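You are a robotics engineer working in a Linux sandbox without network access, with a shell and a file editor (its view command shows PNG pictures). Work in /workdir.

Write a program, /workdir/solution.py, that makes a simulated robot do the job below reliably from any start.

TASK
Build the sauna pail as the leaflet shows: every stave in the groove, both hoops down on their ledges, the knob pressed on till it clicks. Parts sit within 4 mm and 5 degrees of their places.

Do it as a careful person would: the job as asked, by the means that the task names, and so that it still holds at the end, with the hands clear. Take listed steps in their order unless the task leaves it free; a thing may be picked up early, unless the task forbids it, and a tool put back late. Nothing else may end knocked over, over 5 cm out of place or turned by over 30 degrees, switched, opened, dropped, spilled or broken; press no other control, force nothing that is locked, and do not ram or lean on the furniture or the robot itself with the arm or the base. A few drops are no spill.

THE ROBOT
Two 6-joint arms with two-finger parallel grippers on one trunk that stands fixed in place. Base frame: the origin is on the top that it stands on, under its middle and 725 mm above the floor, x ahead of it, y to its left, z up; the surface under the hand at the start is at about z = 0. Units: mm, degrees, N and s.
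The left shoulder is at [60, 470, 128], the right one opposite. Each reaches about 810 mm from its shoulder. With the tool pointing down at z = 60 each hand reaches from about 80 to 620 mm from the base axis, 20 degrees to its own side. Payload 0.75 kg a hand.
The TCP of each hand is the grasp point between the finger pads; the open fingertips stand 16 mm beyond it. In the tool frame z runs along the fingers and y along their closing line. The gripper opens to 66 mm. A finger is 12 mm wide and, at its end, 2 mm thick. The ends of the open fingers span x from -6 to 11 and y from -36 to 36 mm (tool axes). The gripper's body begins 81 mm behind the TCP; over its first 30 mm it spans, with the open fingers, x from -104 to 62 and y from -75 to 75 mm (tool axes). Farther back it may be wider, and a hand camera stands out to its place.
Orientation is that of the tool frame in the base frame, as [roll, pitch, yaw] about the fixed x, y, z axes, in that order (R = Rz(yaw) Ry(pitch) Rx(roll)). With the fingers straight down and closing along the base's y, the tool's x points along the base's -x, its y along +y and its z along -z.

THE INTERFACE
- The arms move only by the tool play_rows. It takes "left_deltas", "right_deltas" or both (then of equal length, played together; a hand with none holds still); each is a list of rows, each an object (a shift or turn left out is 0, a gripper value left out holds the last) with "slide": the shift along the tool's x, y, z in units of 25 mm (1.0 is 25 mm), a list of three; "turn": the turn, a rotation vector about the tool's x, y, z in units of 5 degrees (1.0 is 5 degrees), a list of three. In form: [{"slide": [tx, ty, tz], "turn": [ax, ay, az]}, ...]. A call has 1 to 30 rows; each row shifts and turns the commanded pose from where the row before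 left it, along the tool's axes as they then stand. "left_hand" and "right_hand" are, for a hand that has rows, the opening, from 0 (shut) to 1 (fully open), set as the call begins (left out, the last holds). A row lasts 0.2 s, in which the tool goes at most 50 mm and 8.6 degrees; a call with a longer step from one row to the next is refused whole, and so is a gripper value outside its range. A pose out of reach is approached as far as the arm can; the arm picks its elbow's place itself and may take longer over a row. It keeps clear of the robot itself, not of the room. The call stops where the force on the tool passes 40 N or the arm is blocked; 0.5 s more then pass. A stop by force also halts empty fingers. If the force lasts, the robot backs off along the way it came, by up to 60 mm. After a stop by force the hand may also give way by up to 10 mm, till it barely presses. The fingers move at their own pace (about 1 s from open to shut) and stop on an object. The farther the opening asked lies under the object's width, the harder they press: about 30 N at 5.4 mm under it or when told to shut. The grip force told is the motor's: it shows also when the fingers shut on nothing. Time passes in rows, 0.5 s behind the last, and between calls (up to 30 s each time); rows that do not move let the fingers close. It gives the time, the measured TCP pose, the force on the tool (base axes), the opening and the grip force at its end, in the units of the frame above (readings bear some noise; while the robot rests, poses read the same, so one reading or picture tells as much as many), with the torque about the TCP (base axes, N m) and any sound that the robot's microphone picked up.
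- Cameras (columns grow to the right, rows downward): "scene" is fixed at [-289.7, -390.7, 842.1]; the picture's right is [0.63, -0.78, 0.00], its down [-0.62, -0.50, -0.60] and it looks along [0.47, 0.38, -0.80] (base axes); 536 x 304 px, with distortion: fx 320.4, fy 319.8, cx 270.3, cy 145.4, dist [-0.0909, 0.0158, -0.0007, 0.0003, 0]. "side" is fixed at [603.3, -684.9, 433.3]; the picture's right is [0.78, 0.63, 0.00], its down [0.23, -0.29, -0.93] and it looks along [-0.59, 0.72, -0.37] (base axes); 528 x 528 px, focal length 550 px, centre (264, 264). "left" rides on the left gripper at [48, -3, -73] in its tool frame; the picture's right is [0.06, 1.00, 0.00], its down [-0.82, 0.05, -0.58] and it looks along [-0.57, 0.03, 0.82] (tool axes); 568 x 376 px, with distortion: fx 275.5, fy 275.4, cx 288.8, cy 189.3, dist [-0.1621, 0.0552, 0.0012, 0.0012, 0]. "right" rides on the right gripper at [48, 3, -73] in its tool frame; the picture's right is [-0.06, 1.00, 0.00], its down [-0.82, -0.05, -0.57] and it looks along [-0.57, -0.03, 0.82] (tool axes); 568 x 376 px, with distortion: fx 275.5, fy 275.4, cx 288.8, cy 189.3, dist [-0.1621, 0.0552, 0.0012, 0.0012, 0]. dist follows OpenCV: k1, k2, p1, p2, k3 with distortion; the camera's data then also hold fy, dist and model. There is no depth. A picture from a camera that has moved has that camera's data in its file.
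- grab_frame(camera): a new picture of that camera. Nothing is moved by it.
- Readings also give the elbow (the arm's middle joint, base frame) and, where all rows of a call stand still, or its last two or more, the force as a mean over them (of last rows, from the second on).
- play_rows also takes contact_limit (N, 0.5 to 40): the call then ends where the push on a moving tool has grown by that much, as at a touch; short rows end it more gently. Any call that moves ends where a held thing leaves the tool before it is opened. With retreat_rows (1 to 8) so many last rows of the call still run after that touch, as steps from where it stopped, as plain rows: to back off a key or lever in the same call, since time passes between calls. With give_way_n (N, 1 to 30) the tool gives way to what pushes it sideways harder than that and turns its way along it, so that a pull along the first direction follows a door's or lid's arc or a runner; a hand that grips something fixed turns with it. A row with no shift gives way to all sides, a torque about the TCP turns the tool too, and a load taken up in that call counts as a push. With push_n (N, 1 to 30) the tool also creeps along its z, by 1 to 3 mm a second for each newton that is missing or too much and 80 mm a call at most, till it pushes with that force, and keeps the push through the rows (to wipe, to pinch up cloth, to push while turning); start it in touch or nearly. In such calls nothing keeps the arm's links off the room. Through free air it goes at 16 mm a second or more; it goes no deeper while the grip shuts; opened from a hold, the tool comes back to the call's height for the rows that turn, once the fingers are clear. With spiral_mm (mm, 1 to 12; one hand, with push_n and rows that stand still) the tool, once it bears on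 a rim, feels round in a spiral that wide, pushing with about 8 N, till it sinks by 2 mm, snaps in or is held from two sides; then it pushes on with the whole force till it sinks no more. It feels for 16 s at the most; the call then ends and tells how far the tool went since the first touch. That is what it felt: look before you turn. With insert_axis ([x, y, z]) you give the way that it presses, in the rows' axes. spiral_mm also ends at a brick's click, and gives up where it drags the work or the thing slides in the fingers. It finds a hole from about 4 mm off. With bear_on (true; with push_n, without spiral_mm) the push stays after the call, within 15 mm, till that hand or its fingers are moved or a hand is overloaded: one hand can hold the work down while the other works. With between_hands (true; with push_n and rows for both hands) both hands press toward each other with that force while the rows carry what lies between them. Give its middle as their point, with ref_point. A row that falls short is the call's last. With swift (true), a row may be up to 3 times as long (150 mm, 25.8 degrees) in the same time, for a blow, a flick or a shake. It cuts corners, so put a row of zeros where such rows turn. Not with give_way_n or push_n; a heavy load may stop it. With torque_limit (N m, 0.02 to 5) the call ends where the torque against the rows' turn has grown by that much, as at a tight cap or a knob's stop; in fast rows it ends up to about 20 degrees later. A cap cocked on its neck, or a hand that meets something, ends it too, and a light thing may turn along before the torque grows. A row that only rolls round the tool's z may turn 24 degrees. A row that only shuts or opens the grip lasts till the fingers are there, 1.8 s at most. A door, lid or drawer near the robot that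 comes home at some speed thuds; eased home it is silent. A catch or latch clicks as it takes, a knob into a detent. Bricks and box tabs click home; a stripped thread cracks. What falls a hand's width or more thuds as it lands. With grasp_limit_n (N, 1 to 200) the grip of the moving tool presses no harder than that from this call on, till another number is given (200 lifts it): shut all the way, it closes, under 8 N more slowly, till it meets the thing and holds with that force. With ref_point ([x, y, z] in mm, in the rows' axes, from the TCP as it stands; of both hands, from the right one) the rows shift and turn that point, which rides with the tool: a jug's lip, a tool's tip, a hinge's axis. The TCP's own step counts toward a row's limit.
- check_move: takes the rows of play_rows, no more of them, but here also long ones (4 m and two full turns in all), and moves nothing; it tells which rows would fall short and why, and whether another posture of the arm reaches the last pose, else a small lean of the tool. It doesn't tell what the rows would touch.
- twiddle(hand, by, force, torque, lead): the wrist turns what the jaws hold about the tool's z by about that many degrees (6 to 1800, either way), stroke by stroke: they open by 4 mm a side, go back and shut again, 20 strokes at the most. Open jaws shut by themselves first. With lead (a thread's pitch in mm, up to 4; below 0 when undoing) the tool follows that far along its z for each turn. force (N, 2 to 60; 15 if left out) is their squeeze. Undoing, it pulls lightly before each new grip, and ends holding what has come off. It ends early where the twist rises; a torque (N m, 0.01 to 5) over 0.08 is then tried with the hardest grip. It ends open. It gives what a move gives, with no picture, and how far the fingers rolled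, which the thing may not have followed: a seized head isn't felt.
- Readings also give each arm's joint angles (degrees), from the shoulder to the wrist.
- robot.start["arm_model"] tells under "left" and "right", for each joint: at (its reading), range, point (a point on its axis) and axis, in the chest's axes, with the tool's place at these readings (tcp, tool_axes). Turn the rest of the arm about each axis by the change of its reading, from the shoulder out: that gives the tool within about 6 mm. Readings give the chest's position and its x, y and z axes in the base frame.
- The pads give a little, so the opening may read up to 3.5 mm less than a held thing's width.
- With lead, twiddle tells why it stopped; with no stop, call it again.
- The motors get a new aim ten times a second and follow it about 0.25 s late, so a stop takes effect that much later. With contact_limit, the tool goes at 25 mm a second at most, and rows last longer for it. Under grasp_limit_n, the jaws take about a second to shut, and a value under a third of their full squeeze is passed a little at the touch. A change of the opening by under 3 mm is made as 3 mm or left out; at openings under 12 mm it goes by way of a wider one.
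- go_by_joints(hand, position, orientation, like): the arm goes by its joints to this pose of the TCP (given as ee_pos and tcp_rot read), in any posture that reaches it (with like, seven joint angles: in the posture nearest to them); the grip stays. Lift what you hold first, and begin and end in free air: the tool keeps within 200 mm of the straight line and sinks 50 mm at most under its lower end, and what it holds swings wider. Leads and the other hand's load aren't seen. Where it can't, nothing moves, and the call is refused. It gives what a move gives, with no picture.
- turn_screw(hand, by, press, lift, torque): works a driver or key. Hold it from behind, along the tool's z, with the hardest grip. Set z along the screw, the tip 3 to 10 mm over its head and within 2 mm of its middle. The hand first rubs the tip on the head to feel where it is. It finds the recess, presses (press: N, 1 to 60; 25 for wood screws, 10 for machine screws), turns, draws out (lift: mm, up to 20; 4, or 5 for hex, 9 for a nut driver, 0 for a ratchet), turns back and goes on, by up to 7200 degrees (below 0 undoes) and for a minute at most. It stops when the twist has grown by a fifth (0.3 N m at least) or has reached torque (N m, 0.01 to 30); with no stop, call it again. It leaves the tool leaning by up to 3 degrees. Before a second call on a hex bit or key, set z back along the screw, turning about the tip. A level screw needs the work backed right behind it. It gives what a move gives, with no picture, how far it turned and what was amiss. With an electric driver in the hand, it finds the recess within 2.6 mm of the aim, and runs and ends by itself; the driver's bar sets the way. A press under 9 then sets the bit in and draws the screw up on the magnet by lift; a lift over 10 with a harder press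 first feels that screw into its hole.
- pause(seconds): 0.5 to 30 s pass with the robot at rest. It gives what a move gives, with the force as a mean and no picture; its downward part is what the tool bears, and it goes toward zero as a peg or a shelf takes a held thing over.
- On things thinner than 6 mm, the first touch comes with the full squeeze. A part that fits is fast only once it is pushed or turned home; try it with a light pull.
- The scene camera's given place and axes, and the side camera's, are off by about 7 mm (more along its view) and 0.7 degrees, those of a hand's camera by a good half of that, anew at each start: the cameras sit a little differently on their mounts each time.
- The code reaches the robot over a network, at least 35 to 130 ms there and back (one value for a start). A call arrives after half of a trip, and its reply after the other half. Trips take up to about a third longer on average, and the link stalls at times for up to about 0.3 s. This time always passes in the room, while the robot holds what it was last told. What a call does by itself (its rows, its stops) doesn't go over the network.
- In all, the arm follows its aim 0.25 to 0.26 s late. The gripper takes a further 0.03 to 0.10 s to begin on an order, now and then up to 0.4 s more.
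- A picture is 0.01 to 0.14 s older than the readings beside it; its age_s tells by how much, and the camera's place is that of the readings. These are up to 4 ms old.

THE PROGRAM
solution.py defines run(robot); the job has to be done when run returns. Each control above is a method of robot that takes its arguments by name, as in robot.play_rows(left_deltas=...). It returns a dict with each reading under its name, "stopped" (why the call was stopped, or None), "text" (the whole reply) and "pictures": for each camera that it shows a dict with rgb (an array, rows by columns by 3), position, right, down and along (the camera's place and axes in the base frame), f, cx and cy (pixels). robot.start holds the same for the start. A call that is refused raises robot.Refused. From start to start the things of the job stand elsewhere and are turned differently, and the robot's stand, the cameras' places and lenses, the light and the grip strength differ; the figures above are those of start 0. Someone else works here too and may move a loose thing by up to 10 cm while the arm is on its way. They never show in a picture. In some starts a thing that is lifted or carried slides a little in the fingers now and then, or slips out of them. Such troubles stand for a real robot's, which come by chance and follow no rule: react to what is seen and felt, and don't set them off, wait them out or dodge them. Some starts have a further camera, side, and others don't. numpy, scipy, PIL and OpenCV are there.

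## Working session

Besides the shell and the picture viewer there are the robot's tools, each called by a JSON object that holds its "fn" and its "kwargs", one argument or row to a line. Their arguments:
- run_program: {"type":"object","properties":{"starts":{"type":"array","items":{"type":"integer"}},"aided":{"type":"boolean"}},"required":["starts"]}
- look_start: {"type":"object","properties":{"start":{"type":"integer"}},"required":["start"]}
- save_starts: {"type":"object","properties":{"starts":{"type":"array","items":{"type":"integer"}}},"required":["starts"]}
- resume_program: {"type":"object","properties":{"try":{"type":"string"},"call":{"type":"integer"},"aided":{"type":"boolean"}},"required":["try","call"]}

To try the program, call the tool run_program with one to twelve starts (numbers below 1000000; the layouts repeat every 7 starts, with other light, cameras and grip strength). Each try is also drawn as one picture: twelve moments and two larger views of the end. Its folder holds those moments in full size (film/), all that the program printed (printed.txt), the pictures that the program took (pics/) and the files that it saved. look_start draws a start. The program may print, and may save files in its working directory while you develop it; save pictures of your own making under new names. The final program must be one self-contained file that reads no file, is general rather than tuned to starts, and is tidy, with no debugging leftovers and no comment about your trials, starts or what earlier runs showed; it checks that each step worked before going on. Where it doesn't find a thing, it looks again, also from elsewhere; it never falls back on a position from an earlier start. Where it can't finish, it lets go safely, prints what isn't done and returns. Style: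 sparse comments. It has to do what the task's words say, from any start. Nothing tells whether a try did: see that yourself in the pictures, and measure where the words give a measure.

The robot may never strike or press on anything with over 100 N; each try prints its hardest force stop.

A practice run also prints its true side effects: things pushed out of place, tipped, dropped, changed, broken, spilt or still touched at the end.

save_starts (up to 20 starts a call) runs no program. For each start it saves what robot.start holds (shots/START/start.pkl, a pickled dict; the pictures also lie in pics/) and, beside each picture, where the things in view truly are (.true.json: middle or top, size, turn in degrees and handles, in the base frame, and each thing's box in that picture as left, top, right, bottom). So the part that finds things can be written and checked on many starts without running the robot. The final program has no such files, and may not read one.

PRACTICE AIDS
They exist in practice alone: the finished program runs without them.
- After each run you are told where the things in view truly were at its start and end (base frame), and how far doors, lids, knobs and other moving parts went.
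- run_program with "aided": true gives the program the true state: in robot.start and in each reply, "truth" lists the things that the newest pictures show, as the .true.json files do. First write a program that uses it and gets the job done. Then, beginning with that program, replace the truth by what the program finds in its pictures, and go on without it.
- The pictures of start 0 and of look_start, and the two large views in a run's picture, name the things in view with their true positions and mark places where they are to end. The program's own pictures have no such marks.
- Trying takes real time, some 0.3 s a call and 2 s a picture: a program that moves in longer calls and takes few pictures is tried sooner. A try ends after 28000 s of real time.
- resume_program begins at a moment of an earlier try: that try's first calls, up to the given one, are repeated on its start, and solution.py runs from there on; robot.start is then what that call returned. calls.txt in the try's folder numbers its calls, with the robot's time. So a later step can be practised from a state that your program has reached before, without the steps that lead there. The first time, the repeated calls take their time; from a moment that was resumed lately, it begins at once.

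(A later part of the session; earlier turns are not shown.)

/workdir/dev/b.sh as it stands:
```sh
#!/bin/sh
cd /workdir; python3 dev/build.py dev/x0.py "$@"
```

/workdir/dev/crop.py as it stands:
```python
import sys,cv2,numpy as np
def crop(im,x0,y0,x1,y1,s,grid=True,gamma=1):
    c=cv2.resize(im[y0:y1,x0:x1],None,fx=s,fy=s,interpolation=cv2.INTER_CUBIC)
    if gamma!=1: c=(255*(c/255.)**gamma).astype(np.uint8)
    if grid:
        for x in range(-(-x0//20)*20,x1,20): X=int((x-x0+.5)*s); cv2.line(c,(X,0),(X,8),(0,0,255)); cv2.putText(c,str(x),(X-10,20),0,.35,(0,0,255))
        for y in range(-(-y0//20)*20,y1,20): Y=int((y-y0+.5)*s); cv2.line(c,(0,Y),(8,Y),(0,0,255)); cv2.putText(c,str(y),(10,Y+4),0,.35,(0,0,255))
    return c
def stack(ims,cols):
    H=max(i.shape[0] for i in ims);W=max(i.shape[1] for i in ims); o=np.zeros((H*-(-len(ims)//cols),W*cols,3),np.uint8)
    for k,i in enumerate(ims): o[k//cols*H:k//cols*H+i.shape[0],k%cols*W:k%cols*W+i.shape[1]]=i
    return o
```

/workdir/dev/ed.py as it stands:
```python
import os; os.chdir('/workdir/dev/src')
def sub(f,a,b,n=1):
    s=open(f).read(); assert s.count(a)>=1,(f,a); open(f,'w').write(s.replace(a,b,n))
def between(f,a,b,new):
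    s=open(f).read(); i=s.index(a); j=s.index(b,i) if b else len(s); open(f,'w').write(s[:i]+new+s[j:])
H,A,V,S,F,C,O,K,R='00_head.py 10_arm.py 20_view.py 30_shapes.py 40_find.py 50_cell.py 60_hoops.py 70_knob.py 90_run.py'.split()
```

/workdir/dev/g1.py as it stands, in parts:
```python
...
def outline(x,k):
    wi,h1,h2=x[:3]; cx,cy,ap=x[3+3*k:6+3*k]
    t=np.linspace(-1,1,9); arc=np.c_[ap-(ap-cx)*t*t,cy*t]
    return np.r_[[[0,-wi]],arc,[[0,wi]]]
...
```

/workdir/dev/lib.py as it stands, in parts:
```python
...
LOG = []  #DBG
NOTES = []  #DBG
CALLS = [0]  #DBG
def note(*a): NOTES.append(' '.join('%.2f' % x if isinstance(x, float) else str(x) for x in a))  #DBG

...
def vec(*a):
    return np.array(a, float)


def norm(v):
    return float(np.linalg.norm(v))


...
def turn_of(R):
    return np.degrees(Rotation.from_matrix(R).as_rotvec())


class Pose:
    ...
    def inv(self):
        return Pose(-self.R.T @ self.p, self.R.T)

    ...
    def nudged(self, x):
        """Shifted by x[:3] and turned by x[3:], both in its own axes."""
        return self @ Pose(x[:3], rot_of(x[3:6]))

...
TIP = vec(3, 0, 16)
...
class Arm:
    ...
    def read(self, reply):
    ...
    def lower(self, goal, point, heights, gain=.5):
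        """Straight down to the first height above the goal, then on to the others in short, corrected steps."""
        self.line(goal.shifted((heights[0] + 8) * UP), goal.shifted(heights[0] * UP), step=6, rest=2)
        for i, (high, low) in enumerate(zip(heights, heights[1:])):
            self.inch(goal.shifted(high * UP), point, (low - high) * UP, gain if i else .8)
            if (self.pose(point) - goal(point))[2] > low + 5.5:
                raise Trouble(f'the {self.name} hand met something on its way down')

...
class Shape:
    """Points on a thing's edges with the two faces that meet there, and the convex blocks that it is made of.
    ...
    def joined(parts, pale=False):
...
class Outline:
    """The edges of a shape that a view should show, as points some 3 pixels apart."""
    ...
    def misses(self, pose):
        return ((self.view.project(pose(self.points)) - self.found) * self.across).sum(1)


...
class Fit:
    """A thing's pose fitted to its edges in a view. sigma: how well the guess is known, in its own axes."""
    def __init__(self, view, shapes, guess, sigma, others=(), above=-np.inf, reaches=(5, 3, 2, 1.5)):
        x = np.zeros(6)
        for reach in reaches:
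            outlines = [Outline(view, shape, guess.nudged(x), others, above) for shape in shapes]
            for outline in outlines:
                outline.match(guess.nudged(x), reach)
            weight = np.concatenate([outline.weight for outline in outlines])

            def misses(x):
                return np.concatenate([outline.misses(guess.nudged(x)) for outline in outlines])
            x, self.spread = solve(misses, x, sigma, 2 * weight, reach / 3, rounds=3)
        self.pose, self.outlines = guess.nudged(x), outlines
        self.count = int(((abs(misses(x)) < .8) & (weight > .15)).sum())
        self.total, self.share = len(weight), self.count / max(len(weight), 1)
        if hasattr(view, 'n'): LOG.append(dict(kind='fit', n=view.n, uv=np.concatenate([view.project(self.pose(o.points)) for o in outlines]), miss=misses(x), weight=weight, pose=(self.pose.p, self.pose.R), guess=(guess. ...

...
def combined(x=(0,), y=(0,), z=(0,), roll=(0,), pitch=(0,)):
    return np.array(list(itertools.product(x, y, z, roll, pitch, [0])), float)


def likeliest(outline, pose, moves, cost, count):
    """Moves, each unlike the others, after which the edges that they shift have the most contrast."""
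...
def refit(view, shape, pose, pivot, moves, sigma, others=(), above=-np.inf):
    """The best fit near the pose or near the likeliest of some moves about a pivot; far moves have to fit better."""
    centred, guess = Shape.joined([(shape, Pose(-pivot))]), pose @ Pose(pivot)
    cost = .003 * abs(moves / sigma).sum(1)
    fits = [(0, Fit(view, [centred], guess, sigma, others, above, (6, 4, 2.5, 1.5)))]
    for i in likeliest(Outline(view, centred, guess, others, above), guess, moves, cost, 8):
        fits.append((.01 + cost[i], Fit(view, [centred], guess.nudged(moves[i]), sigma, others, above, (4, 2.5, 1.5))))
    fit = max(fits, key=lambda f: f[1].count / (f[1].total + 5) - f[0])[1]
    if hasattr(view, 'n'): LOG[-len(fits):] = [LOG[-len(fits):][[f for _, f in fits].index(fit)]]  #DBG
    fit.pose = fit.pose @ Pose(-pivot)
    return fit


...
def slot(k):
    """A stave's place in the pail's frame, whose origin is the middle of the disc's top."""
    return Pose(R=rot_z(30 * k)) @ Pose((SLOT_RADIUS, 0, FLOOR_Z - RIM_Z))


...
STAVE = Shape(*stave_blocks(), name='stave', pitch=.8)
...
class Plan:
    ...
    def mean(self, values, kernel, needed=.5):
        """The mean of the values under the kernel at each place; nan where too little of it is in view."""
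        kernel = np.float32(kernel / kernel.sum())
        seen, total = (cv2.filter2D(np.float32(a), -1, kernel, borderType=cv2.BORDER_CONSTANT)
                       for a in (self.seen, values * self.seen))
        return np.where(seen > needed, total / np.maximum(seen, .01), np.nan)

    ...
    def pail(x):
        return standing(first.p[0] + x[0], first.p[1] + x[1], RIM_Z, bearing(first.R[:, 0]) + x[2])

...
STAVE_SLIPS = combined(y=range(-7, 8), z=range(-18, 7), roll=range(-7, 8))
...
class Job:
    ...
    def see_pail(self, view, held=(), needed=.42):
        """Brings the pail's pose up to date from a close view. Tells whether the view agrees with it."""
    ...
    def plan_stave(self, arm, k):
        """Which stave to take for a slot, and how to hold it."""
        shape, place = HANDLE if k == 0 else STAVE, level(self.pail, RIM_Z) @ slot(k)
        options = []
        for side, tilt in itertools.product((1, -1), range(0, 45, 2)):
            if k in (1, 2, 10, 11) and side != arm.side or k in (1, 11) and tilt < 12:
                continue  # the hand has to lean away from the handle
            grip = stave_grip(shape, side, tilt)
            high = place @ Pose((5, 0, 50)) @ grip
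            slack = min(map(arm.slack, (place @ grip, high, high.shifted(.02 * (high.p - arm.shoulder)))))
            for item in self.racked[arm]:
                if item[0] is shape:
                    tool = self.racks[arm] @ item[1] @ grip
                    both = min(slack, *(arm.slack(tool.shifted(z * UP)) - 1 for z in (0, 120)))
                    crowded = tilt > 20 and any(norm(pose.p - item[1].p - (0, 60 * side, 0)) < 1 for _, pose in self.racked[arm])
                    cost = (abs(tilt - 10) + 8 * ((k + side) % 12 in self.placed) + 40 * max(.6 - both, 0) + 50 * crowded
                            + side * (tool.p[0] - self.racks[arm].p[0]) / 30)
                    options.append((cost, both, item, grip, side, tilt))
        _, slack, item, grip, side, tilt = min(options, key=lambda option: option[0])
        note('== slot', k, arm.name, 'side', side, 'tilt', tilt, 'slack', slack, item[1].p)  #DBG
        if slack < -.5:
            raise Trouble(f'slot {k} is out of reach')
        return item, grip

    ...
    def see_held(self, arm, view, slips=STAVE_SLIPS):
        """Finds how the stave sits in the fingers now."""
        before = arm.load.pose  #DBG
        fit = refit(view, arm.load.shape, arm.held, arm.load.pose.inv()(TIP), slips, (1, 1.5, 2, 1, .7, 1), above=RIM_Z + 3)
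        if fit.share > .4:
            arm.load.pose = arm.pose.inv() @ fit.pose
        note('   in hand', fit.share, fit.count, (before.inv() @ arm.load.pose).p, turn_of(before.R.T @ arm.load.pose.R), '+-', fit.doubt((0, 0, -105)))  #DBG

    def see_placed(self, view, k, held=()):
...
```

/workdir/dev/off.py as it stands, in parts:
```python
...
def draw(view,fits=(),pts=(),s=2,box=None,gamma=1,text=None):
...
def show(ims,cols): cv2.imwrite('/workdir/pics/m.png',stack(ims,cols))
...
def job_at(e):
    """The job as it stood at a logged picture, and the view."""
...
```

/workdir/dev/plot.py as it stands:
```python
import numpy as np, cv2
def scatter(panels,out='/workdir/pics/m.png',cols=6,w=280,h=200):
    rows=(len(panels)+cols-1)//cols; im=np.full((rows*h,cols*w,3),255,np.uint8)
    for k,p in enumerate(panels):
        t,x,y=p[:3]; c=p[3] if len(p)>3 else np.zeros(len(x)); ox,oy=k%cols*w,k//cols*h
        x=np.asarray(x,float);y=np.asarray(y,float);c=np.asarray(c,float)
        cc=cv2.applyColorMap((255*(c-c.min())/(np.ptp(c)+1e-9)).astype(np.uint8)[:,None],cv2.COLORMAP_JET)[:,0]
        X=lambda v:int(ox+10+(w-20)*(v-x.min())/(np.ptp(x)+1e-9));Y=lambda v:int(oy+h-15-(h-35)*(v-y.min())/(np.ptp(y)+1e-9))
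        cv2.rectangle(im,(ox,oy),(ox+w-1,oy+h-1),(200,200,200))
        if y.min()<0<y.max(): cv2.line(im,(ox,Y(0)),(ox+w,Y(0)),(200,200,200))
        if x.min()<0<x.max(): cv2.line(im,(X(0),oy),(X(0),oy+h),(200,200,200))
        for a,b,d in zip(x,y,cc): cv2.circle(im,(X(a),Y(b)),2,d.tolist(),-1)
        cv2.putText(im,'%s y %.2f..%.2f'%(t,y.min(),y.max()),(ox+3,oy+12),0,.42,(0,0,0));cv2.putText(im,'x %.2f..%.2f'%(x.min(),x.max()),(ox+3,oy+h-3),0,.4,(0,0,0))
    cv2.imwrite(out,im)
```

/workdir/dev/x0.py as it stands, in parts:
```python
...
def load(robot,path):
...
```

View /workdir/pics/m.png

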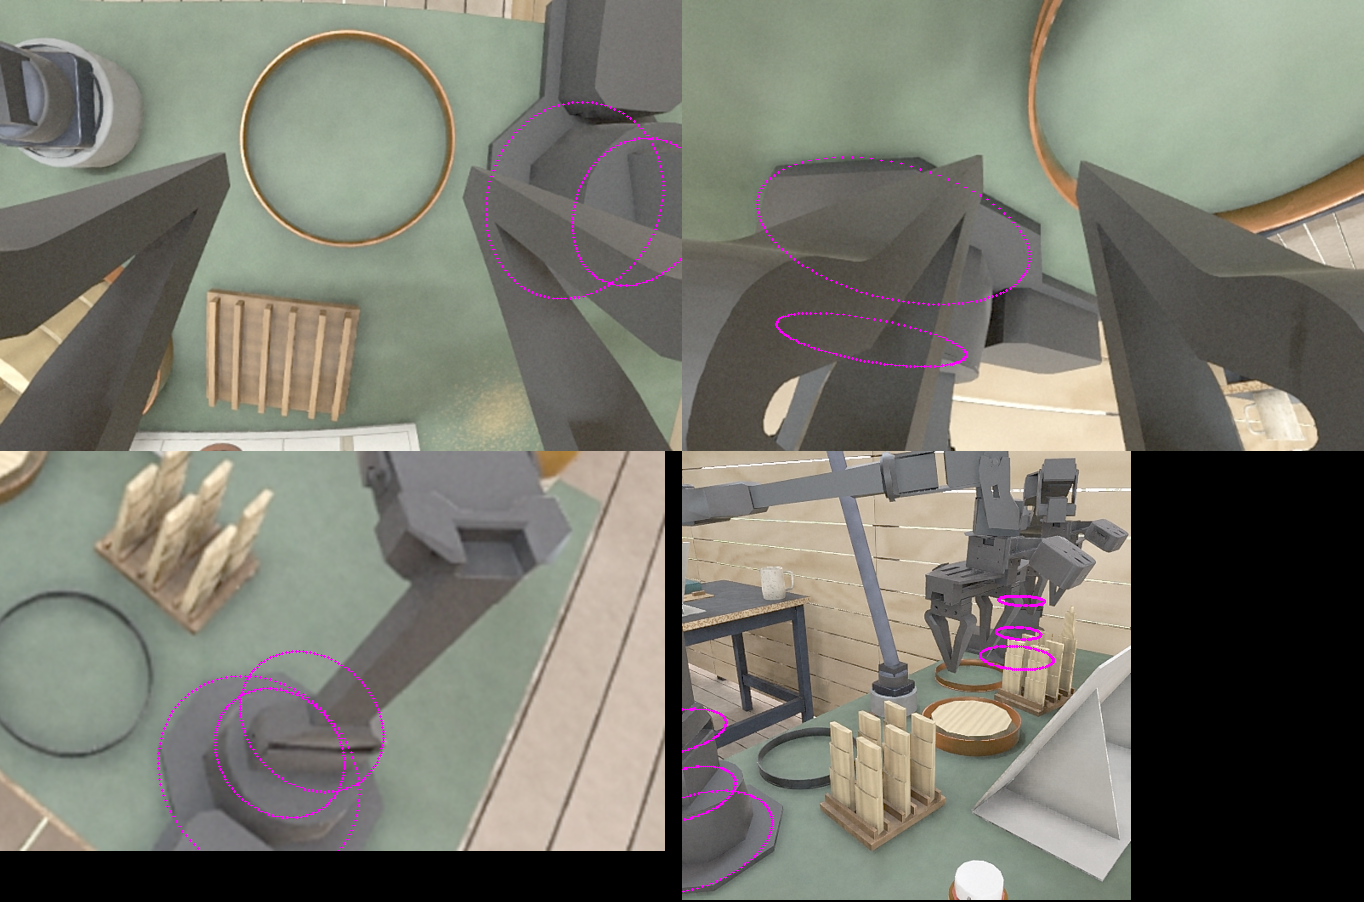

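```bash
cd /workdir/runs; grep -A9 "met something" 040_start48/notes.txt | cut -c1-170; grep -A75 "== slot 8" 040_start43/notes.txt | grep -v "inch" | cut -c1-130 | head -48; grep -B3 -A2 "beyond limits" 040_start44/notes.txt | cut -c1-200
```

```text
   TROUBLE the left hand met something on its way down
   scene 930
scene hoop [ 54.21 193.01   9.  ] 0.23378384
   pic 934 left call 402
   hoop copper hoop 0.97 177 [ 54.46 193.99  -4.99]
== hoop (np.float64(3.0), 1, 0) 30.00 90
   pic 939 left call 404
   near 0.52 31 60 [-1.03 -0.49 -0.12]
     inch [-0. -0. -9.] -> [ 0.   -0.13  0.11] [-0.39 -0.2   0.13]
     inch [-0. -0. -7.] -> [ 0.22 -0.01  0.08] [-0.36 -0.21  0.15]
== slot 8 right side 1 tilt 10 slack 14.90 [-55. -30.   0.]
   pic 819 right call 347
   rack stave 0.90 122 [-1.35  0.32 -0.58] [ 0.32 -0.13 -1.27]
   width 8.70
   pic 834 right call 354
   in hand 0.62 105 [ -0.59 -13.77  -2.63] [-4.07  0.41  0.94] +- [0.12 0.66 0.33]
   pic 841 right call 357
   in hand 0.69 115 [-0.14 -0.85 -0.12] [-0.3   0.1   0.18] +- [0.12 0.64 0.37]
   pail 0.74 32 [236.56 -16.47  31.78] [ 0.    0.02 15.43] +- [0.2  0.18 0.35]
   placed 7 1.00 5 [-2.03  2.63 -0.22] [-0.59  0.06  0.6 ]
   aside {-1: np.float64(-0.6873016646921326)}
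   at rim [-0.25 -0.06  1.37]
   pic 860 right call 365
   in hand 0.71 104 [ 1.16 -0.55 -0.99] [ 0.07 -0.67  0.1 ] +- [0.14 0.79 0.35]
   depth 5.32 seated [-1.97 -0.5  19.29] 0.46
   pic 867 right call 368
   in hand 0.64 106 [-0.51  0.57  0.4 ] [0.17 0.32 0.17] +- [0.12 0.63 0.32]
   pail 0.67 48 [236.71 -16.5   31.6 ] [-0.05 -0.01 15.55] +- [0.19 0.19 0.3 ]
   placed 7 0.88 7 [-1.83  2.78 -0.18] [-0.61  0.36  0.51]
   aside {-1: np.float64(-0.6873016646921326)}
   at rim [0.59 0.28 1.04]
   pic 888 right call 377
   in hand 0.38 60 [0. 0. 0.] [0. 0. 0.] +- [0.28 1.16 0.38]
   depth 7.48 seated [-9.63 -3.91 18.33] 1.92
   pic 895 right call 380
   in hand 0.69 119 [-0.02  3.4   0.06] [ 2.01 -0.06 -0.48] +- [0.12 0.64 0.32]
   pail 0.68 49 [236.44 -16.34  31.72] [-0.04 -0.01 15.4 ] +- [0.18 0.18 0.3 ]
   placed 7 0.00 0 [-0.02 -1.36 -0.17] [-0.59  0.1   0.6 ]
   aside {-1: np.float64(-0.6873016646921326)}
   at rim [ 0.85 -0.26  1.31]
   pic 916 right call 389
   in hand 0.56 96 [3.13 5.48 3.76] [ 1.59 -1.68 -0.9 ] +- [0.15 0.84 0.34]
   depth 7.53 seated [-5.13  1.44 22.16] 1.50
   pic 923 right call 392
   in hand 0.79 156 [-0.19 12.94  1.44] [4.9  0.65 0.01] +- [0.1  0.18 0.18]
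   pail 0.62 35 [236.19 -16.83  31.84] [-0.05 -0.01 15.2 ] +- [0.27 0.26 0.36]
   placed 7 0.94 17 [-1.06  2.35 -0.27] [-0.57 -0.26  0.39]
   aside {-1: np.float64(-0.6873016646921326)}
   at rim [ 0.51 -0.12  1.07]
   pic 946 right call 402
   in hand 0.77 133 [ 0.82  0.76 -0.19] [ 0.38 -0.39  0.04] +- [0.13 0.55 0.25]
   depth 23.89 seated [-0.36  0.96  1.8 ] 0.92
   pic 953 right call 405
   pail 0.57 8 [235.7  -16.24  32.  ] [-0.   0.  15.6] +- [1.39 2.36 0.42]
   placed 8 0.76 100 [ 0.29 -1.06  0.02] [ 0.1  -0.21  0.49]
saved 8 call 406
== slot 9 right side -1 tilt 10 slack 11.48 [45. 30.  0.]
   pic 963 right call 409
scene disc [240. -60.  32.] 1.2935436
   pic 19 left call 10
   pic 23 left call 12
   !! path beyond limits [ 53.77  20.52  11.23   0.33  79.88 -37.41] [ 63.75  52.39  70.56  21.81 120.73 155.26]
   pic 29 left call 15
   pic 33 left call 17
```

```bash
cd /workdir; python3 dev/sh.py 040_start43 834 841 923 -c 3 -s 2 -b 150,0,400,376 || sed -n 1,30p dev/sh.py
```

```text
from off import *
import argparse,glob
a=argparse.ArgumentParser(); a.add_argument('run'); a.add_argument('n',nargs='+',type=int); a.add_argument('-s',type=float,default=1); a.add_argument('-c',type=int,default=3); a.add_argument('-b',type=int,nargs=4); a.add_argument('-p',action='store_true'); a.add_argument('-g',type=float,default=1); a=a.parse_args()
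L=pickle.load(open(glob.glob('/workdir/runs/%s*'%a.run)[0]+'/log.pkl','rb')); ims=[]
for n in a.n:
    im=cv2.resize(np.asarray(L[n]['pic']['rgb']),None,fx=a.s,fy=a.s,interpolation=cv2.INTER_CUBIC)[...,::-1]; im=(255*(im/255)**a.g).astype(np.uint8).copy()
    for f in L:
        if f['kind']=='fit' and f['n']==n and not a.p:
            for u,m,w in zip(f['uv'],f['miss'],f['weight']): cv2.circle(im,tuple(((u+.5)*a.s-.5).round().astype(int).tolist()),1 if a.s>1.4 else 0,(255,0,0) if w<.15 else (0,255,0) if abs(m)<.8 else (0,0,255),-1)
    if a.b: b=[int(x*a.s) for x in a.b]; im=im[b[1]:b[3],b[0]:b[2]].copy()
    cv2.putText(im,str(n),(3,14),0,.5,(0,255,255)); ims.append(im)
show(ims,min(a.c,len(ims)))usage: sh.py [-h] [-s S] [-c C] [-b B B B B] [-p] [-g G] run n [n ...]
sh.py: error: argument -b: expected 4 arguments
```

View /workdir/pics/m.png

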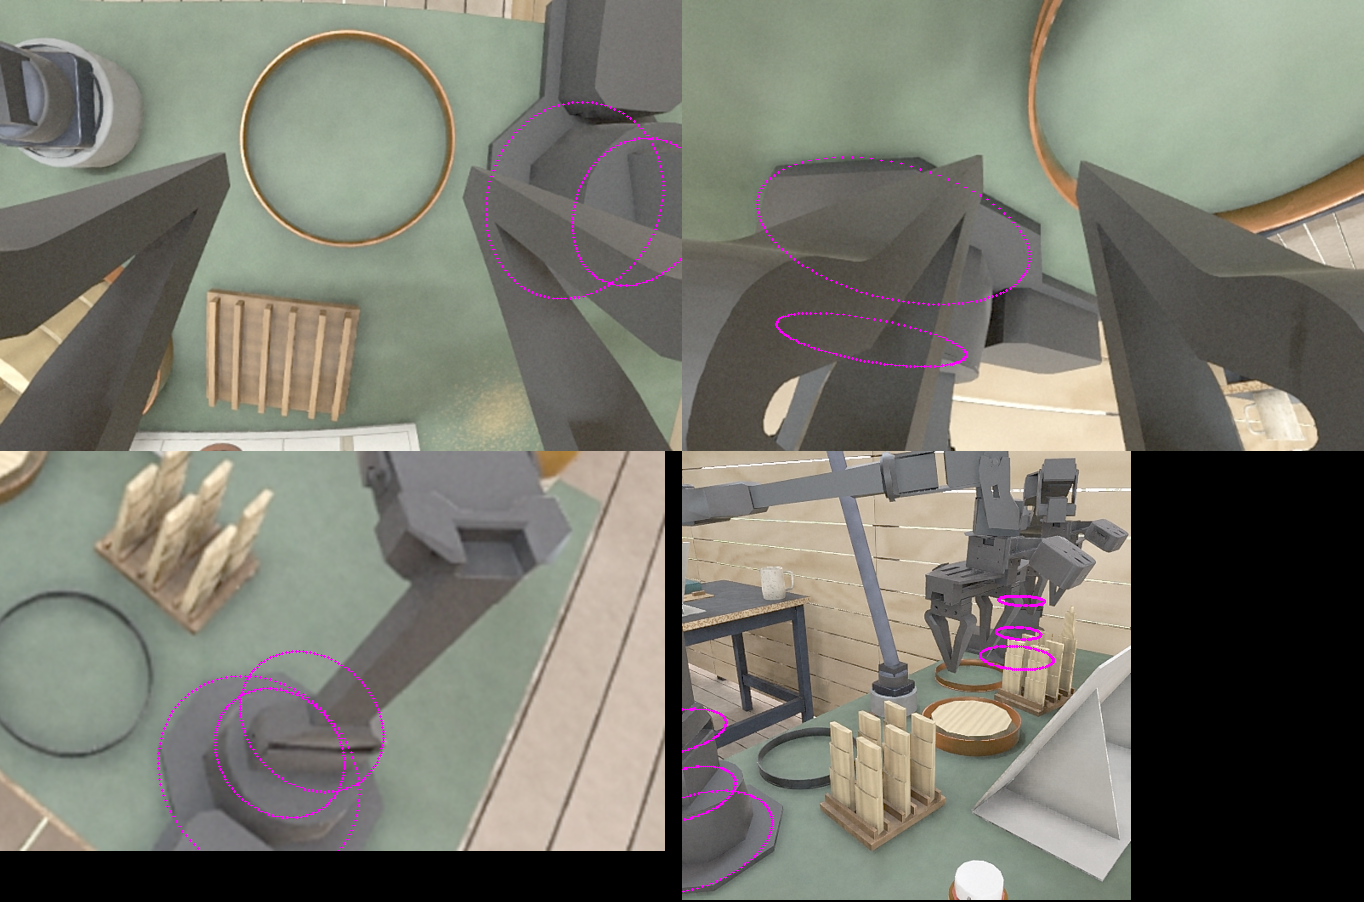

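```bash
cd /workdir; python3 dev/sh.py 040_start43 834 841 923 -c 3 -s 2 -b 170 0 390 376
```

```text
(no output)
```

View /workdir/pics/m.png

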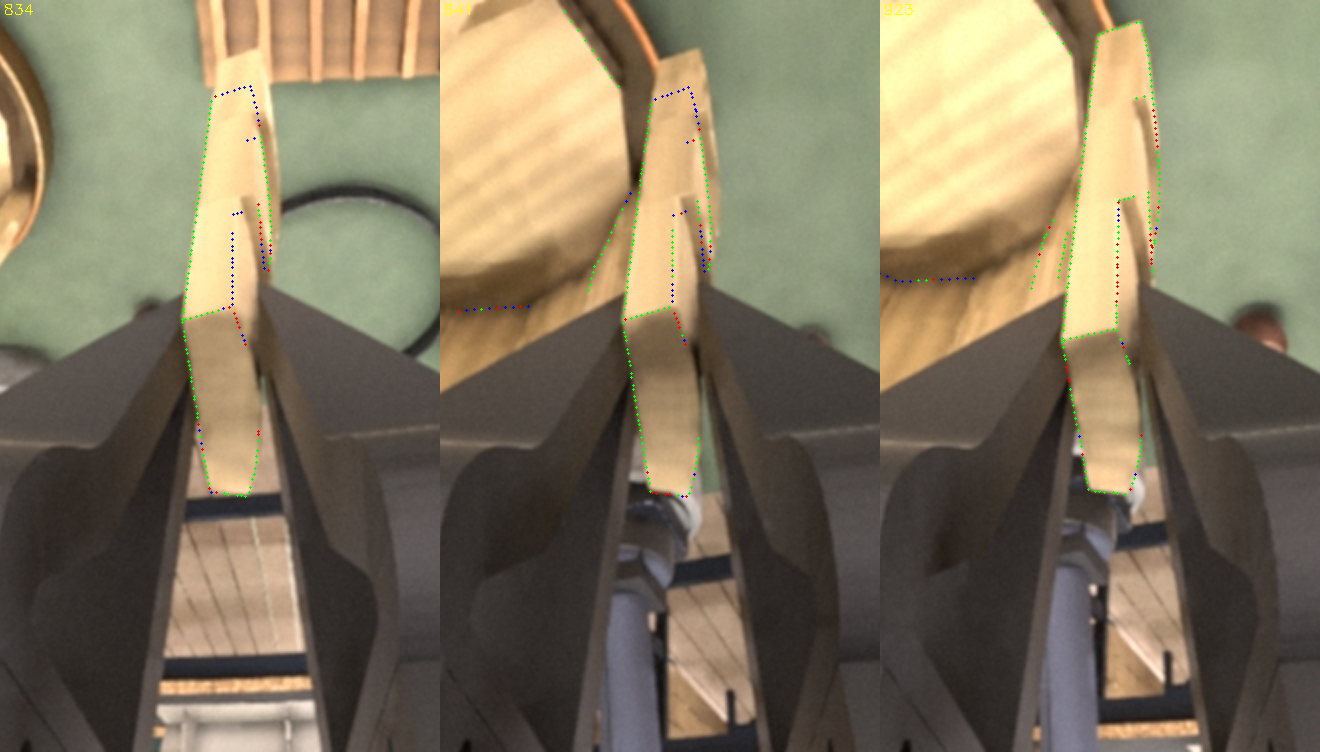

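```bash
cd /workdir/dev; cat > t_c.py <<'E'
from off import *
L=pickle.load(open('/workdir/runs/040_start43/log.pkl','rb'))
ims=[]
for n in (834,841):
    J,arm,view=job_at(L[n]); arm.offsets=L[n]['off']*0
    pose,pivot,sigma=arm.held,arm.load.pose.inv()(TIP),vec(1,1.5,2,1,.7,1); moves=STAVE_SLIPS
    centred, guess = Shape.joined([(STAVE, Pose(-pivot))]), pose @ Pose(pivot)
    cost = .003 * abs(moves / sigma).sum(1)
    fits=[(None,Fit(view,[centred],guess,sigma,(),35,(6,4,2.5,1.5)))]
    for i in likeliest(Outline(view,centred,guess,(),35),guess,moves,cost,8): fits.append((moves[i],Fit(view,[centred],guess.nudged(moves[i]),sigma,(),35,(4,2.5,1.5))))
    for m,f in fits:
        o=f.outlines[0]; ok=(abs(o.misses(f.pose))<.8)&(o.weight>.15); ends=abs(o.across[:,1])>.7
        d=guess.inv()@f.pose; print(m,'%.2f'%f.share,f.total,ok[ends].sum(),ends.sum(),d.p,turn_of(d.R),(guess.inv()@f.pose)(-pivot)+pivot)
    ims.append(draw(view,pts=[guess(Outline(view,centred,guess).points)],s=2,box=(170,0,390,300)))
show(ims,2)
E
python3 t_c.py; grep "mount\|^   right \[" ../runs/040_start43/notes.txt | cut -c1-200
```

```text
None 0.58 187 24 28 [ 0.91 -0.99  0.41] [-0.21 -0.48  0.07] [ 1.76 -1.38  0.38]
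[ 0. -2. -1.  0.  0.  0.] 0.59 184 20 28 [ 0.79 -1.37 -0.17] [-0.12 -0.37  0.01] [ 1.45 -1.6  -0.19]
[ 0. -5. -6.  1.  0.  0.] 0.52 182 14 28 [ 0.29 -3.8  -4.17] [ 0.95 -0.72 -0.12] [ 1.58 -2.08 -4.23]
[ 0.  0.  2. -1.  0.  0.] 0.54 183 21 28 [ 0.64 -0.72  0.87] [-0.34 -0.36 -0.92] [ 1.27 -1.26  0.85]
[ 0. -7. -9.  2.  0.  0.] 0.46 160 15 26 [-0.18 -6.1  -7.66] [ 1.82 -1.03 -0.08] [ 1.67 -2.81 -7.72]
[ 0. -5. -3. -2.  0.  0.] 0.62 169 12 27 [ 0.06 -6.38 -3.02] [-4.07  0.41  0.94] [ -0.59 -13.77  -2.63]
[ 0. -3.  0. -3.  0.  0.] 0.61 168 9 27 [ 0.08 -5.92 -2.45] [-4.12  0.45  0.7 ] [ -0.66 -13.37  -2.06]
[ 0. -7. -3. -5.  0.  0.] 0.63 167 9 26 [ 0.02 -6.84 -3.22] [-4.5   0.41  1.12] [ -0.61 -15.02  -2.76]
[ 0. -5. -3.  1.  0.  0.] 0.61 186 20 28 [ 0.71 -1.8  -0.84] [ 0.02 -0.36  0.06] [ 1.36 -1.76 -0.87]
None 0.69 167 9 28 [ 0.02 -0.28 -0.17] [-0.3   0.1   0.18] [-0.14 -0.85 -0.12]
[0. 3. 2. 4. 0. 0.] 0.67 183 25 28 [0.87 4.61 3.76] [ 3.93 -0.61 -0.9 ] [ 1.95 12.    3.46]
[0. 2. 2. 1. 0. 0.] 0.70 169 14 27 [0.08 0.27 0.08] [ 0.39  0.07 -0.07] [-0.06  1.    0.03]
[ 0.  0. -1.  2.  0.  0.] 0.69 169 12 26 [ 0.04 -0.03 -0.21] [0.25 0.05 0.05] [-0.05  0.42 -0.24]
[0. 5. 5. 4. 0. 0.] 0.53 174 21 27 [0.32 4.44 3.69] [ 3.57  1.02 -0.77] [-1.63 11.17  3.54]
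[ 0.  0. -5.  6.  0.  0.] 0.62 171 15 25 [ 0.19  1.35 -2.19] [ 5.37 -1.14 -0.69] [ 2.28 11.4  -2.49]
[ 0. -4. -3. -3.  0.  0.] 0.71 159 9 25 [-0.07 -0.82 -0.52] [-0.82  0.12  0.39] [-0.23 -2.36 -0.39]
[ 0.  2. -1.  5.  0.  0.] 0.60 184 19 26 [0.5  2.9  0.57] [ 4.72 -0.89 -0.9 ] [ 2.11 11.75  0.26]
[ 0. -1. -1. -1.  0.  0.] 0.70 162 9 27 [ 0.02 -0.25 -0.04] [-0.39  0.11  0.17] [-0.16 -0.98  0.02]
mount left 1.00 90 [-1.   -0.94  1.44] [ 0.33 -0.16 -0.18]
mount right 0.97 87 [-3.73  0.02  2.72] [-0.54  0.25  0.35]
   right [ 0.07  0.33 -0.02 -4.17  0.43 -5.65  0.79  0.39  0.4  -0.13  0.08 -0.02] +- [1.97 0.17 0.19 0.11 0.16 0.46]
   right [ 1.41  0.3   0.   -4.16  0.38 -5.49  0.87  0.34  0.47 -0.13  0.09 -0.02] +- [0.17 0.17 0.19 0.11 0.14 0.39]
```

View /workdir/pics/m.png

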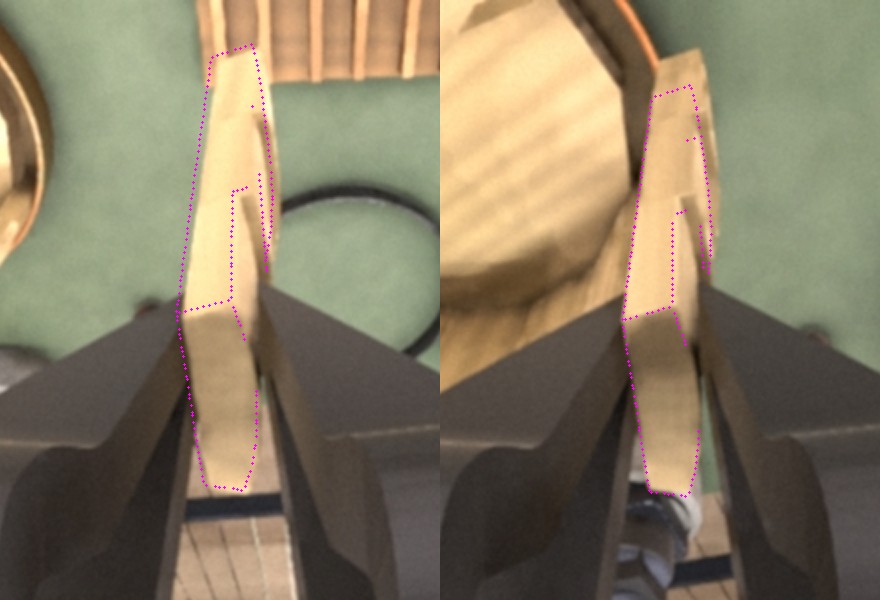

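```bash
cd /workdir/dev; python3 - <<'E'
from ed import *
sub(V,'''        self.count = int(((abs(misses(x)) < .8) & (weight > .15)).sum())
        self.total, self.share = len(weight), self.count / max(len(weight), 1)
''','''        good = (abs(misses(x)) < .8) & (weight > .15)
        upright = np.concatenate([abs(outline.across[:, 0]) > .7 for outline in outlines])
        self.count, self.share = int(good.sum()), good.sum() / max(len(good), 1)
        self.merit = np.mean([good[kind].sum() / (kind.sum() + 15) for kind in (upright, ~upright)])  # both ways count alike
        self.total = len(weight)  #DBG
''')
sub(V,"    fit = max(fits, key=lambda f: f[1].count / (f[1].total + 5) - f[0])[1]\n","    fit = max(fits, key=lambda f: f[1].merit - f[0])[1]\n    OLD[:] = [max(fits, key=lambda f: f[1].count / (f[1].total + 5) - f[0])[1], fit, pivot]  #DBG\n")
sub(H,"NOTES = []  #DBG\n","NOTES = []  #DBG\nOLD = []  #DBG\n")
sub(A,"> low + 5.5","> low + 4")
E
./b.sh; cat > t_d.py <<'E'
from off import *
import glob,multiprocessing as mp
def one(r):
    L=pickle.load(open(r+'/log.pkl','rb')); N=open(r+'/notes.txt').read().split('\n'); out=[]; cnt=0
    for i,l in enumerate(N):
        if l.startswith('== slot'): k=int(l.split()[2])
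        if l.startswith('   pic'):
            n=int(l.split()[1]); nx=N[i+1].split()
            if nx[:2]==['in','hand']:
                J,arm,v=job_at(L[n]); J.see_held(arm,v,combined(z=range(-6,20)) if N[i+2].startswith('   depth') else STAVE_SLIPS); kind='held'
            elif nx[0]=='pail' and N[i+2].startswith('   placed'):
                J,arm,v=job_at(L[n]); J.see_pail(v); J.see_placed(v,k); kind='placed'
            else: continue
            a,b,pv=lib.OLD; cnt+=1
            if a is not b:
                d=b.pose.inv()((a.pose@Pose(-pv)).p)
                if norm(d)>2.5: out.append((r[14:],n,kind,k,'%.2f/%.2f %.2f/%.2f'%(a.share,a.merit,b.share,b.merit),d.round(0)))
            lib.LOG.clear(); NOTES.clear()
    return cnt,out
if __name__=='__main__':
    R=sorted(glob.glob('/workdir/runs/039_*')+glob.glob('/workdir/runs/040*'))
    with mp.Pool(4) as p: res=p.map(one,R)
    print(sum(c for c,_ in res))
    for _,o in res:
        for x in o: print(*x)
E
nproc; time OMP_NUM_THREADS=1 python3 t_d.py
```

```text
2
1187
039_start22 456 placed 3 0.81/0.51 0.81/0.60 [ 0. -2. -2.]
039_start22 569 held 5 0.57/0.47 0.53/0.50 [-0.  3.  0.]
039_start22 986 held 9 0.56/0.48 0.57/0.50 [ 0.  3. -2.]
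039_start27 850 placed 8 0.91/0.56 0.88/0.61 [ 0. -1. -3.]
039_start31 447 held 4 0.79/0.62 0.74/0.64 [ 0.  0. -2.]
039_start31 544 placed 5 0.88/0.51 0.85/0.62 [ 0.  3. -2.]
039_start31 790 placed 10 0.74/0.46 0.76/0.55 [ 1.  2. -2.]
039_start31 850 placed 8 0.76/0.49 0.77/0.54 [ 2. -0. -2.]
039_start31 913 placed 9 0.90/0.56 0.86/0.62 [ 1.  1. -3.]
039_start32 726 placed 11 0.72/0.54 0.73/0.56 [ 1.  1. -3.]
039_start33 892 placed 9 0.88/0.54 0.83/0.59 [ 0.  2. -3.]
039_start34 275 held 1 0.73/0.41 0.68/0.51 [ 1. -1. -3.]
039_start34 464 placed 4 0.88/0.61 0.85/0.63 [ 0.  3. -3.]
039_start34 915 placed 9 0.86/0.54 0.83/0.61 [ 1.  1. -3.]
039_start35 694 placed 7 0.85/0.54 0.81/0.56 [ 0. -1. -3.]
039_start35 898 placed 8 0.76/0.48 0.73/0.51 [ 0. -1. -3.]
039_start35 961 placed 9 0.85/0.55 0.81/0.58 [ 0.  2. -2.]
039_start36 295 placed 1 0.84/0.55 0.83/0.58 [ 0. -1. -3.]
039_start37 277 placed 1 0.87/0.56 0.81/0.61 [ 0. -1. -2.]
039_start37 550 held 6 0.74/0.55 0.67/0.57 [-0.  1.  4.]
039_start37 587 placed 6 0.78/0.44 0.75/0.50 [-0. -2. -3.]
039_start37 647 placed 7 0.67/0.37 0.70/0.47 [-0. -1. -3.]
039_start37 707 placed 11 0.72/0.34 0.68/0.46 [ 0.  2. -1.]
039_start37 767 placed 10 0.72/0.43 0.69/0.52 [ 0.  2. -0.]
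039_start37 827 placed 8 0.72/0.44 0.71/0.49 [-0. -2. -3.]
039_start38 484 placed 4 0.86/0.51 0.84/0.62 [ 1.  2. -3.]
039_start39 184 held 0 0.69/0.49 0.67/0.51 [-0.  3. -0.]
039_start39 577 held 6 0.81/0.63 0.78/0.66 [-0.  1.  3.]
039_start39 727 held 11 0.75/0.57 0.73/0.57 [0. 1. 5.]
039_start39 854 placed 8 0.86/0.54 0.83/0.58 [-0. -1. -3.]
040_start41 886 placed 9 0.84/0.36 0.77/0.57 [ 1.  4. -2.]
040_start42 344 placed 2 0.79/0.51 0.77/0.57 [ 1. -1. -2.]
040_start42 528 placed 5 0.90/0.51 0.87/0.60 [ 0.  2. -2.]
040_start42 654 placed 7 0.80/0.50 0.79/0.58 [ 1.  0. -3.]
040_start42 834 placed 8 0.75/0.47 0.73/0.54 [ 0. -2. -3.]
040_start43 505 placed 4 0.81/0.47 0.83/0.60 [-0.  2. -2.]
040_start43 594 held 6 0.67/0.47 0.62/0.55 [ -3. -12.  -3.]
040_start43 631 placed 6 0.78/0.44 0.75/0.47 [-1. -3. -1.]
040_start43 654 held 7 0.66/0.49 0.61/0.51 [-0. -1. -5.]
040_start43 834 held 8 0.62/0.44 0.58/0.52 [ -2. -12.  -3.]
040_start43 841 held 8 0.69/0.45 0.67/0.58 [ -2. -13.  -3.]
040_start43 867 held 8 0.64/0.48 0.62/0.55 [ -2. -13.  -3.]
040_start43 888 held 8 0.38/0.29 0.35/0.32 [-1. -1.  3.]
040_start43 895 held 8 0.69/0.50 0.60/0.54 [  2. -13.  -3.]
040_start44 329 placed 2 0.70/0.50 0.68/0.54 [ 0. -0. -3.]
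040_start45 613 placed 5 0.86/0.49 0.77/0.57 [ 0.  4. -3.]
040_start45 799 placed 11 0.79/0.46 0.73/0.53 [ 0.  2. -4.]
040_start45 859 placed 10 0.82/0.54 0.79/0.58 [ 0.  2. -4.]
040_start46 560 placed 4 0.81/0.47 0.78/0.59 [-1.  3. -3.]
040_start46 620 placed 5 0.95/0.57 0.91/0.63 [-0.  3. -2.]
040_start47 277 placed 1 0.77/0.52 0.74/0.57 [ 0. -1. -3.]
040_start47 591 placed 6 0.87/0.56 0.85/0.60 [ 0. -1. -3.]
040_start48 524 placed 5 0.89/0.51 0.86/0.59 [ 0.  2. -2.]
040_start49 521 placed 5 0.78/0.46 0.76/0.54 [-1.  2. -2.]
040_start49 587 placed 6 0.86/0.53 0.79/0.57 [-0. -3. -2.]
040_start49 700 held 11 0.79/0.46 0.76/0.59 [ 0. -1. -2.]
040_start50 587 placed 6 0.82/0.43 0.80/0.55 [ 0. -2. -1.]
040_start50 707 placed 11 0.88/0.54 0.83/0.58 [ 1.  2. -2.]
040_start50 890 placed 9 0.90/0.57 0.85/0.60 [ 1.  1. -3.]
040_start51 262 held 1 0.75/0.42 0.74/0.54 [ 0. -1. -3.]
040_start51 393 placed 3 0.85/0.56 0.84/0.60 [ 0. -1. -3.]
040_start51 453 placed 4 0.82/0.58 0.82/0.60 [ 0.  2. -2.]
040_start51 579 placed 6 0.80/0.51 0.81/0.57 [-1. -2. -2.]
040_start52 542 placed 5 0.83/0.48 0.80/0.57 [-0.  3. -2.]
040_start52 911 placed 9 0.87/0.50 0.87/0.58 [ 1.  2. -4.]
real	3m13.708s
user	5m51.146s
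sys	0m27.589s
```

```bash
cd /workdir/dev; cat > t_d.py <<'E'
from off import *
import glob,multiprocessing as mp
def one(r):
    L=pickle.load(open(r+'/log.pkl','rb')); N=open(r+'/notes.txt').read().split('\n'); out=[]; cnt=0
    for i,l in enumerate(N):
        if l.startswith('== slot'): k=int(l.split()[2])
        if l.startswith('   pic'):
            n=int(l.split()[1]); nx=N[i+1].split()
            if nx[0]=='pail' and N[i+2].startswith('   placed'):
                J,arm,v=job_at(L[n]); J.see_pail(v); J.see_placed(v,k)
                a,b,pv=lib.OLD; B=(J.pail@slot(k)).inv()
                out.append(np.r_[B((a.pose if a is b else a.pose@Pose(-pv)).p),B(b.pose.p)])
            lib.LOG.clear(); NOTES.clear()
    return out
if __name__=='__main__':
    R=sorted(glob.glob('/workdir/runs/039_*')+glob.glob('/workdir/runs/040*'))
    with mp.Pool(2) as p: res=np.array(sum(p.map(one,R),[]))
    print(np.percentile(res,[0,2,10,50,90,98,100],axis=0))
E
OMP_NUM_THREADS=1 python3 t_d.py
```

```text
[[-1.13 -4.47 -1.32 -1.24 -4.47 -1.38]
 [-0.59 -3.21 -1.06 -0.96 -3.5  -1.02]
 [-0.32 -1.55 -0.58 -0.38 -1.97 -0.44]
 [ 0.49  0.15  0.1   0.42  0.07  0.33]
 [ 1.15  2.2   1.13  1.17  2.27  2.62]
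 [ 1.53  3.22  1.99  1.64  3.29  3.76]
 [ 1.83  4.18  7.23  2.01  5.76  7.23]]
```

```bash
cd /workdir/dev; python3 - <<'E'
from ed import *
sub(V,'''        self.merit = np.mean([good[kind].sum() / (kind.sum() + 15) for kind in (upright, ~upright)])  # both ways count alike
''','''        worth = 1 / (15 + np.where(upright, upright.sum(), (~upright).sum()))  # edges that run the rarer way count more
        self.merit = worth @ good / (worth.sum() + .05)
''')
E
./b.sh; OMP_NUM_THREADS=1 python3 t_d.py; cat > t_e.py <<'E'
from off import *
L=pickle.load(open('/workdir/runs/040_start43/log.pkl','rb'))
for n in (594,654,834,841,867,895,923):
    J,arm,v=job_at(L[n]); J.see_held(arm,v); a,b,pv=lib.OLD; print(n,'%.2f/%.2f %.2f/%.2f'%(a.share,a.merit,b.share,b.merit),b.pose.inv()((a.pose if a is b else a.pose@Pose(-pv)).p))
E
python3 t_e.py
```

```text
[[-1.13 -4.47 -1.32 -1.24 -4.47 -1.16]
 [-0.59 -3.21 -1.06 -0.81 -3.31 -0.98]
 [-0.32 -1.55 -0.58 -0.34 -1.55 -0.47]
 [ 0.49  0.15  0.1   0.44  0.2   0.17]
 [ 1.15  2.2   1.13  1.15  2.27  1.45]
 [ 1.53  3.22  1.99  1.51  3.21  3.24]
 [ 1.83  4.18  7.23  1.76  5.76  7.23]]
594 0.67/0.59 0.62/0.69 [ -2.91 -11.79  -2.5 ]
654 0.66/0.62 0.61/0.63 [-0.33 -0.95 -4.63]
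834 0.62/0.55 0.58/0.65 [ -2.39 -12.37  -3.04]
841 0.69/0.56 0.67/0.72 [ -1.91 -13.09  -2.68]
867 0.64/0.60 0.62/0.68 [ -1.71 -13.18  -3.22]
895 0.69/0.62 0.60/0.67 [  1.92 -12.9   -3.39]
923 0.79/0.83 0.79/0.83 [0. 0. 0.]
```

```bash
cd /workdir/runs; for s in 41 42 43 44 45 46 47; do grep "== slot" 040_start$s/notes.txt | awk '{printf "%s:%s/t%s/%.1f ",$3,$6,$8,$10}'; echo; done; grep -A22 "== slot 3" 040_start46/notes.txt | grep "in hand\|pail\|rack" | head -4 | cut -c1-120
cd ../dev; cat > t_f.py <<'E'
from off import *
for s in (41,42,43,44,45,46,47):
    L=pickle.load(open('/workdir/runs/040_start%d/log.pkl'%s,'rb')); N=open('/workdir/runs/040_start%d/notes.txt'%s).read().split('\n'); o=[]
    for i,l in enumerate(N):
        if l.startswith('== slot'):
            k=int(l.split()[2]); n=int(next(x for x in N[i:] if x.startswith('   pic')).split()[1])
            J,arm,v=job_at(L[n]); arm.offsets=L[n]['off']; J.plan_stave(arm,k); w=NOTES[-1].split(); o.append('%s:%s/t%s/%.1f'%(w[2],w[5],w[7],float(w[9])))
    print(*o)
E
python3 - <<'E'
from ed import *
sub(C,"40 * max(.6 - both, 0) + 50 * crowded\n","40 * max(.6 - both, 0) + 50 * crowded\n                            + 8 * max(2 - slack, 0)")
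sub(C,"+ 8 * max(2 - slack, 0)                            + side","+ 8 * max(2 - slack, 0) + side")
E
./b.sh; echo; python3 t_f.py
```

```text
0:1/t10/13.5 1:1/t12/10.4 2:1/t10/5.8 3:1/t8/1.1 4:-1/t10/2.9 5:-1/t26/0.9 6:1/t10/1.2 7:1/t10/8.1 11:-1/t12/19.2 10:-1/t10/16.7 8:1/t10/14.7 9:-1/t10/11.3 
0:1/t10/14.9 1:1/t12/13.4 2:1/t10/8.6 3:1/t10/2.3 4:-1/t10/5.5 5:-1/t16/0.9 6:1/t18/0.6 7:1/t10/4.8 11:-1/t12/12.5 10:-1/t10/13.0 8:1/t10/10.9 9:-1/t10/7.6 
0:1/t10/9.5 1:1/t12/11.6 2:1/t10/6.9 3:1/t10/0.9 4:-1/t10/3.9 5:-1/t22/0.9 6:1/t10/2.0 7:1/t10/8.2 11:-1/t12/19.1 10:-1/t10/17.0 8:1/t10/14.9 9:-1/t10/11.5 
0:1/t12/1.2 1:1/t12/10.1 2:1/t10/5.5 3:1/t8/0.9 4:-1/t10/2.5 5:-1/t26/0.8 6:1/t10/2.4 7:1/t10/9.0 11:-1/t12/20.0 10:-1/t10/17.8 8:1/t10/15.8 9:-1/t10/12.6 
0:1/t10/11.4 1:1/t12/11.8 2:1/t10/6.8 3:1/t10/0.8 4:-1/t10/3.6 5:-1/t22/0.7 6:1/t14/0.8 7:1/t10/6.3 11:-1/t12/16.6 10:-1/t10/14.3 8:1/t10/12.5 9:-1/t10/9.3 
0:1/t14/4.1 1:1/t12/10.3 2:1/t10/6.0 3:1/t8/1.3 3:1/t8/1.4 4:-1/t10/3.1 5:-1/t24/1.0 6:1/t10/2.7 7:1/t10/9.6 11:-1/t12/21.1 10:-1/t10/18.6 8:1/t10/16.5 9:-1/t10/13.1 
0:1/t10/8.9 1:1/t12/14.5 2:1/t10/9.6 3:1/t10/3.5 4:1/t4/1.1 5:-1/t10/0.7 6:1/t14/0.8 7:1/t10/5.7 11:-1/t12/16.2 10:-1/t10/13.8 8:1/t10/11.9 9:-1/t10/8.9 
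   rack stave 0.74 90 [-0.31 -0.28  0.92] [ 0.09  0.14 -0.12]
   in hand 0.85 145 [0.47 0.25 0.42] [ 0.59 -0.   -0.11] +- [0.09 0.17 0.2 ]
   in hand 0.88 145 [ 1.41  1.54 -0.82] [ 3.16 -0.71 -1.18] +- [0.08 0.17 0.25]
   pail 0.94 117 [238.   -52.58  31.64] [ 0.03 -0.05 14.49] +- [0.23 0.2  0.29]

0:1/t10/13.5 1:1/t12/10.4 2:1/t10/5.8 3:1/t6/2.0 4:-1/t10/3.0 5:-1/t28/0.6 6:1/t14/2.2 7:1/t10/8.1 11:-1/t12/19.2 10:-1/t10/16.7 8:1/t10/14.7 9:-1/t10/11.3
0:1/t10/15.0 1:1/t12/13.4 2:1/t10/8.6 3:1/t10/2.3 4:-1/t10/5.5 5:-1/t20/1.9 6:1/t24/2.1 7:1/t10/4.7 11:-1/t12/12.5 10:-1/t10/13.0 8:1/t10/10.9 9:-1/t10/7.6
0:1/t10/9.5 1:1/t12/11.6 2:1/t10/6.9 3:1/t8/1.9 4:-1/t10/3.9 5:-1/t26/2.0 6:1/t10/2.0 7:1/t10/8.2 11:-1/t12/19.1 10:-1/t10/17.0 8:1/t10/14.9 9:-1/t10/11.5
0:1/t14/2.8 1:1/t12/10.1 2:1/t10/5.6 3:1/t6/1.8 4:-1/t10/2.5 5:-1/t32/2.2 6:1/t10/2.4 7:1/t10/9.0 11:-1/t12/20.0 10:-1/t10/17.8 8:1/t10/15.8 9:-1/t10/12.6
0:1/t10/11.4 1:1/t12/11.8 2:1/t10/6.8 3:1/t8/1.8 4:-1/t10/3.6 5:-1/t28/2.0 6:1/t18/1.9 7:1/t10/6.3 11:-1/t12/16.6 10:-1/t10/14.3 8:1/t10/12.5 9:-1/t10/9.3
0:1/t14/4.4 1:1/t12/10.3 2:1/t10/6.0 3:1/t6/2.2 3:1/t6/2.3 4:-1/t10/3.1 5:-1/t28/1.9 6:1/t10/2.7 7:1/t10/9.6 11:-1/t12/21.1 10:-1/t10/18.6 8:1/t10/16.4 9:-1/t10/13.1
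0:1/t10/9.0 1:1/t12/14.5 2:1/t10/9.6 3:1/t10/3.5 4:-1/t10/6.3 5:-1/t16/2.0 6:1/t18/1.9 7:1/t10/5.7 11:-1/t12/16.2 10:-1/t10/13.7 8:1/t10/11.8 9:-1/t10/8.8
```

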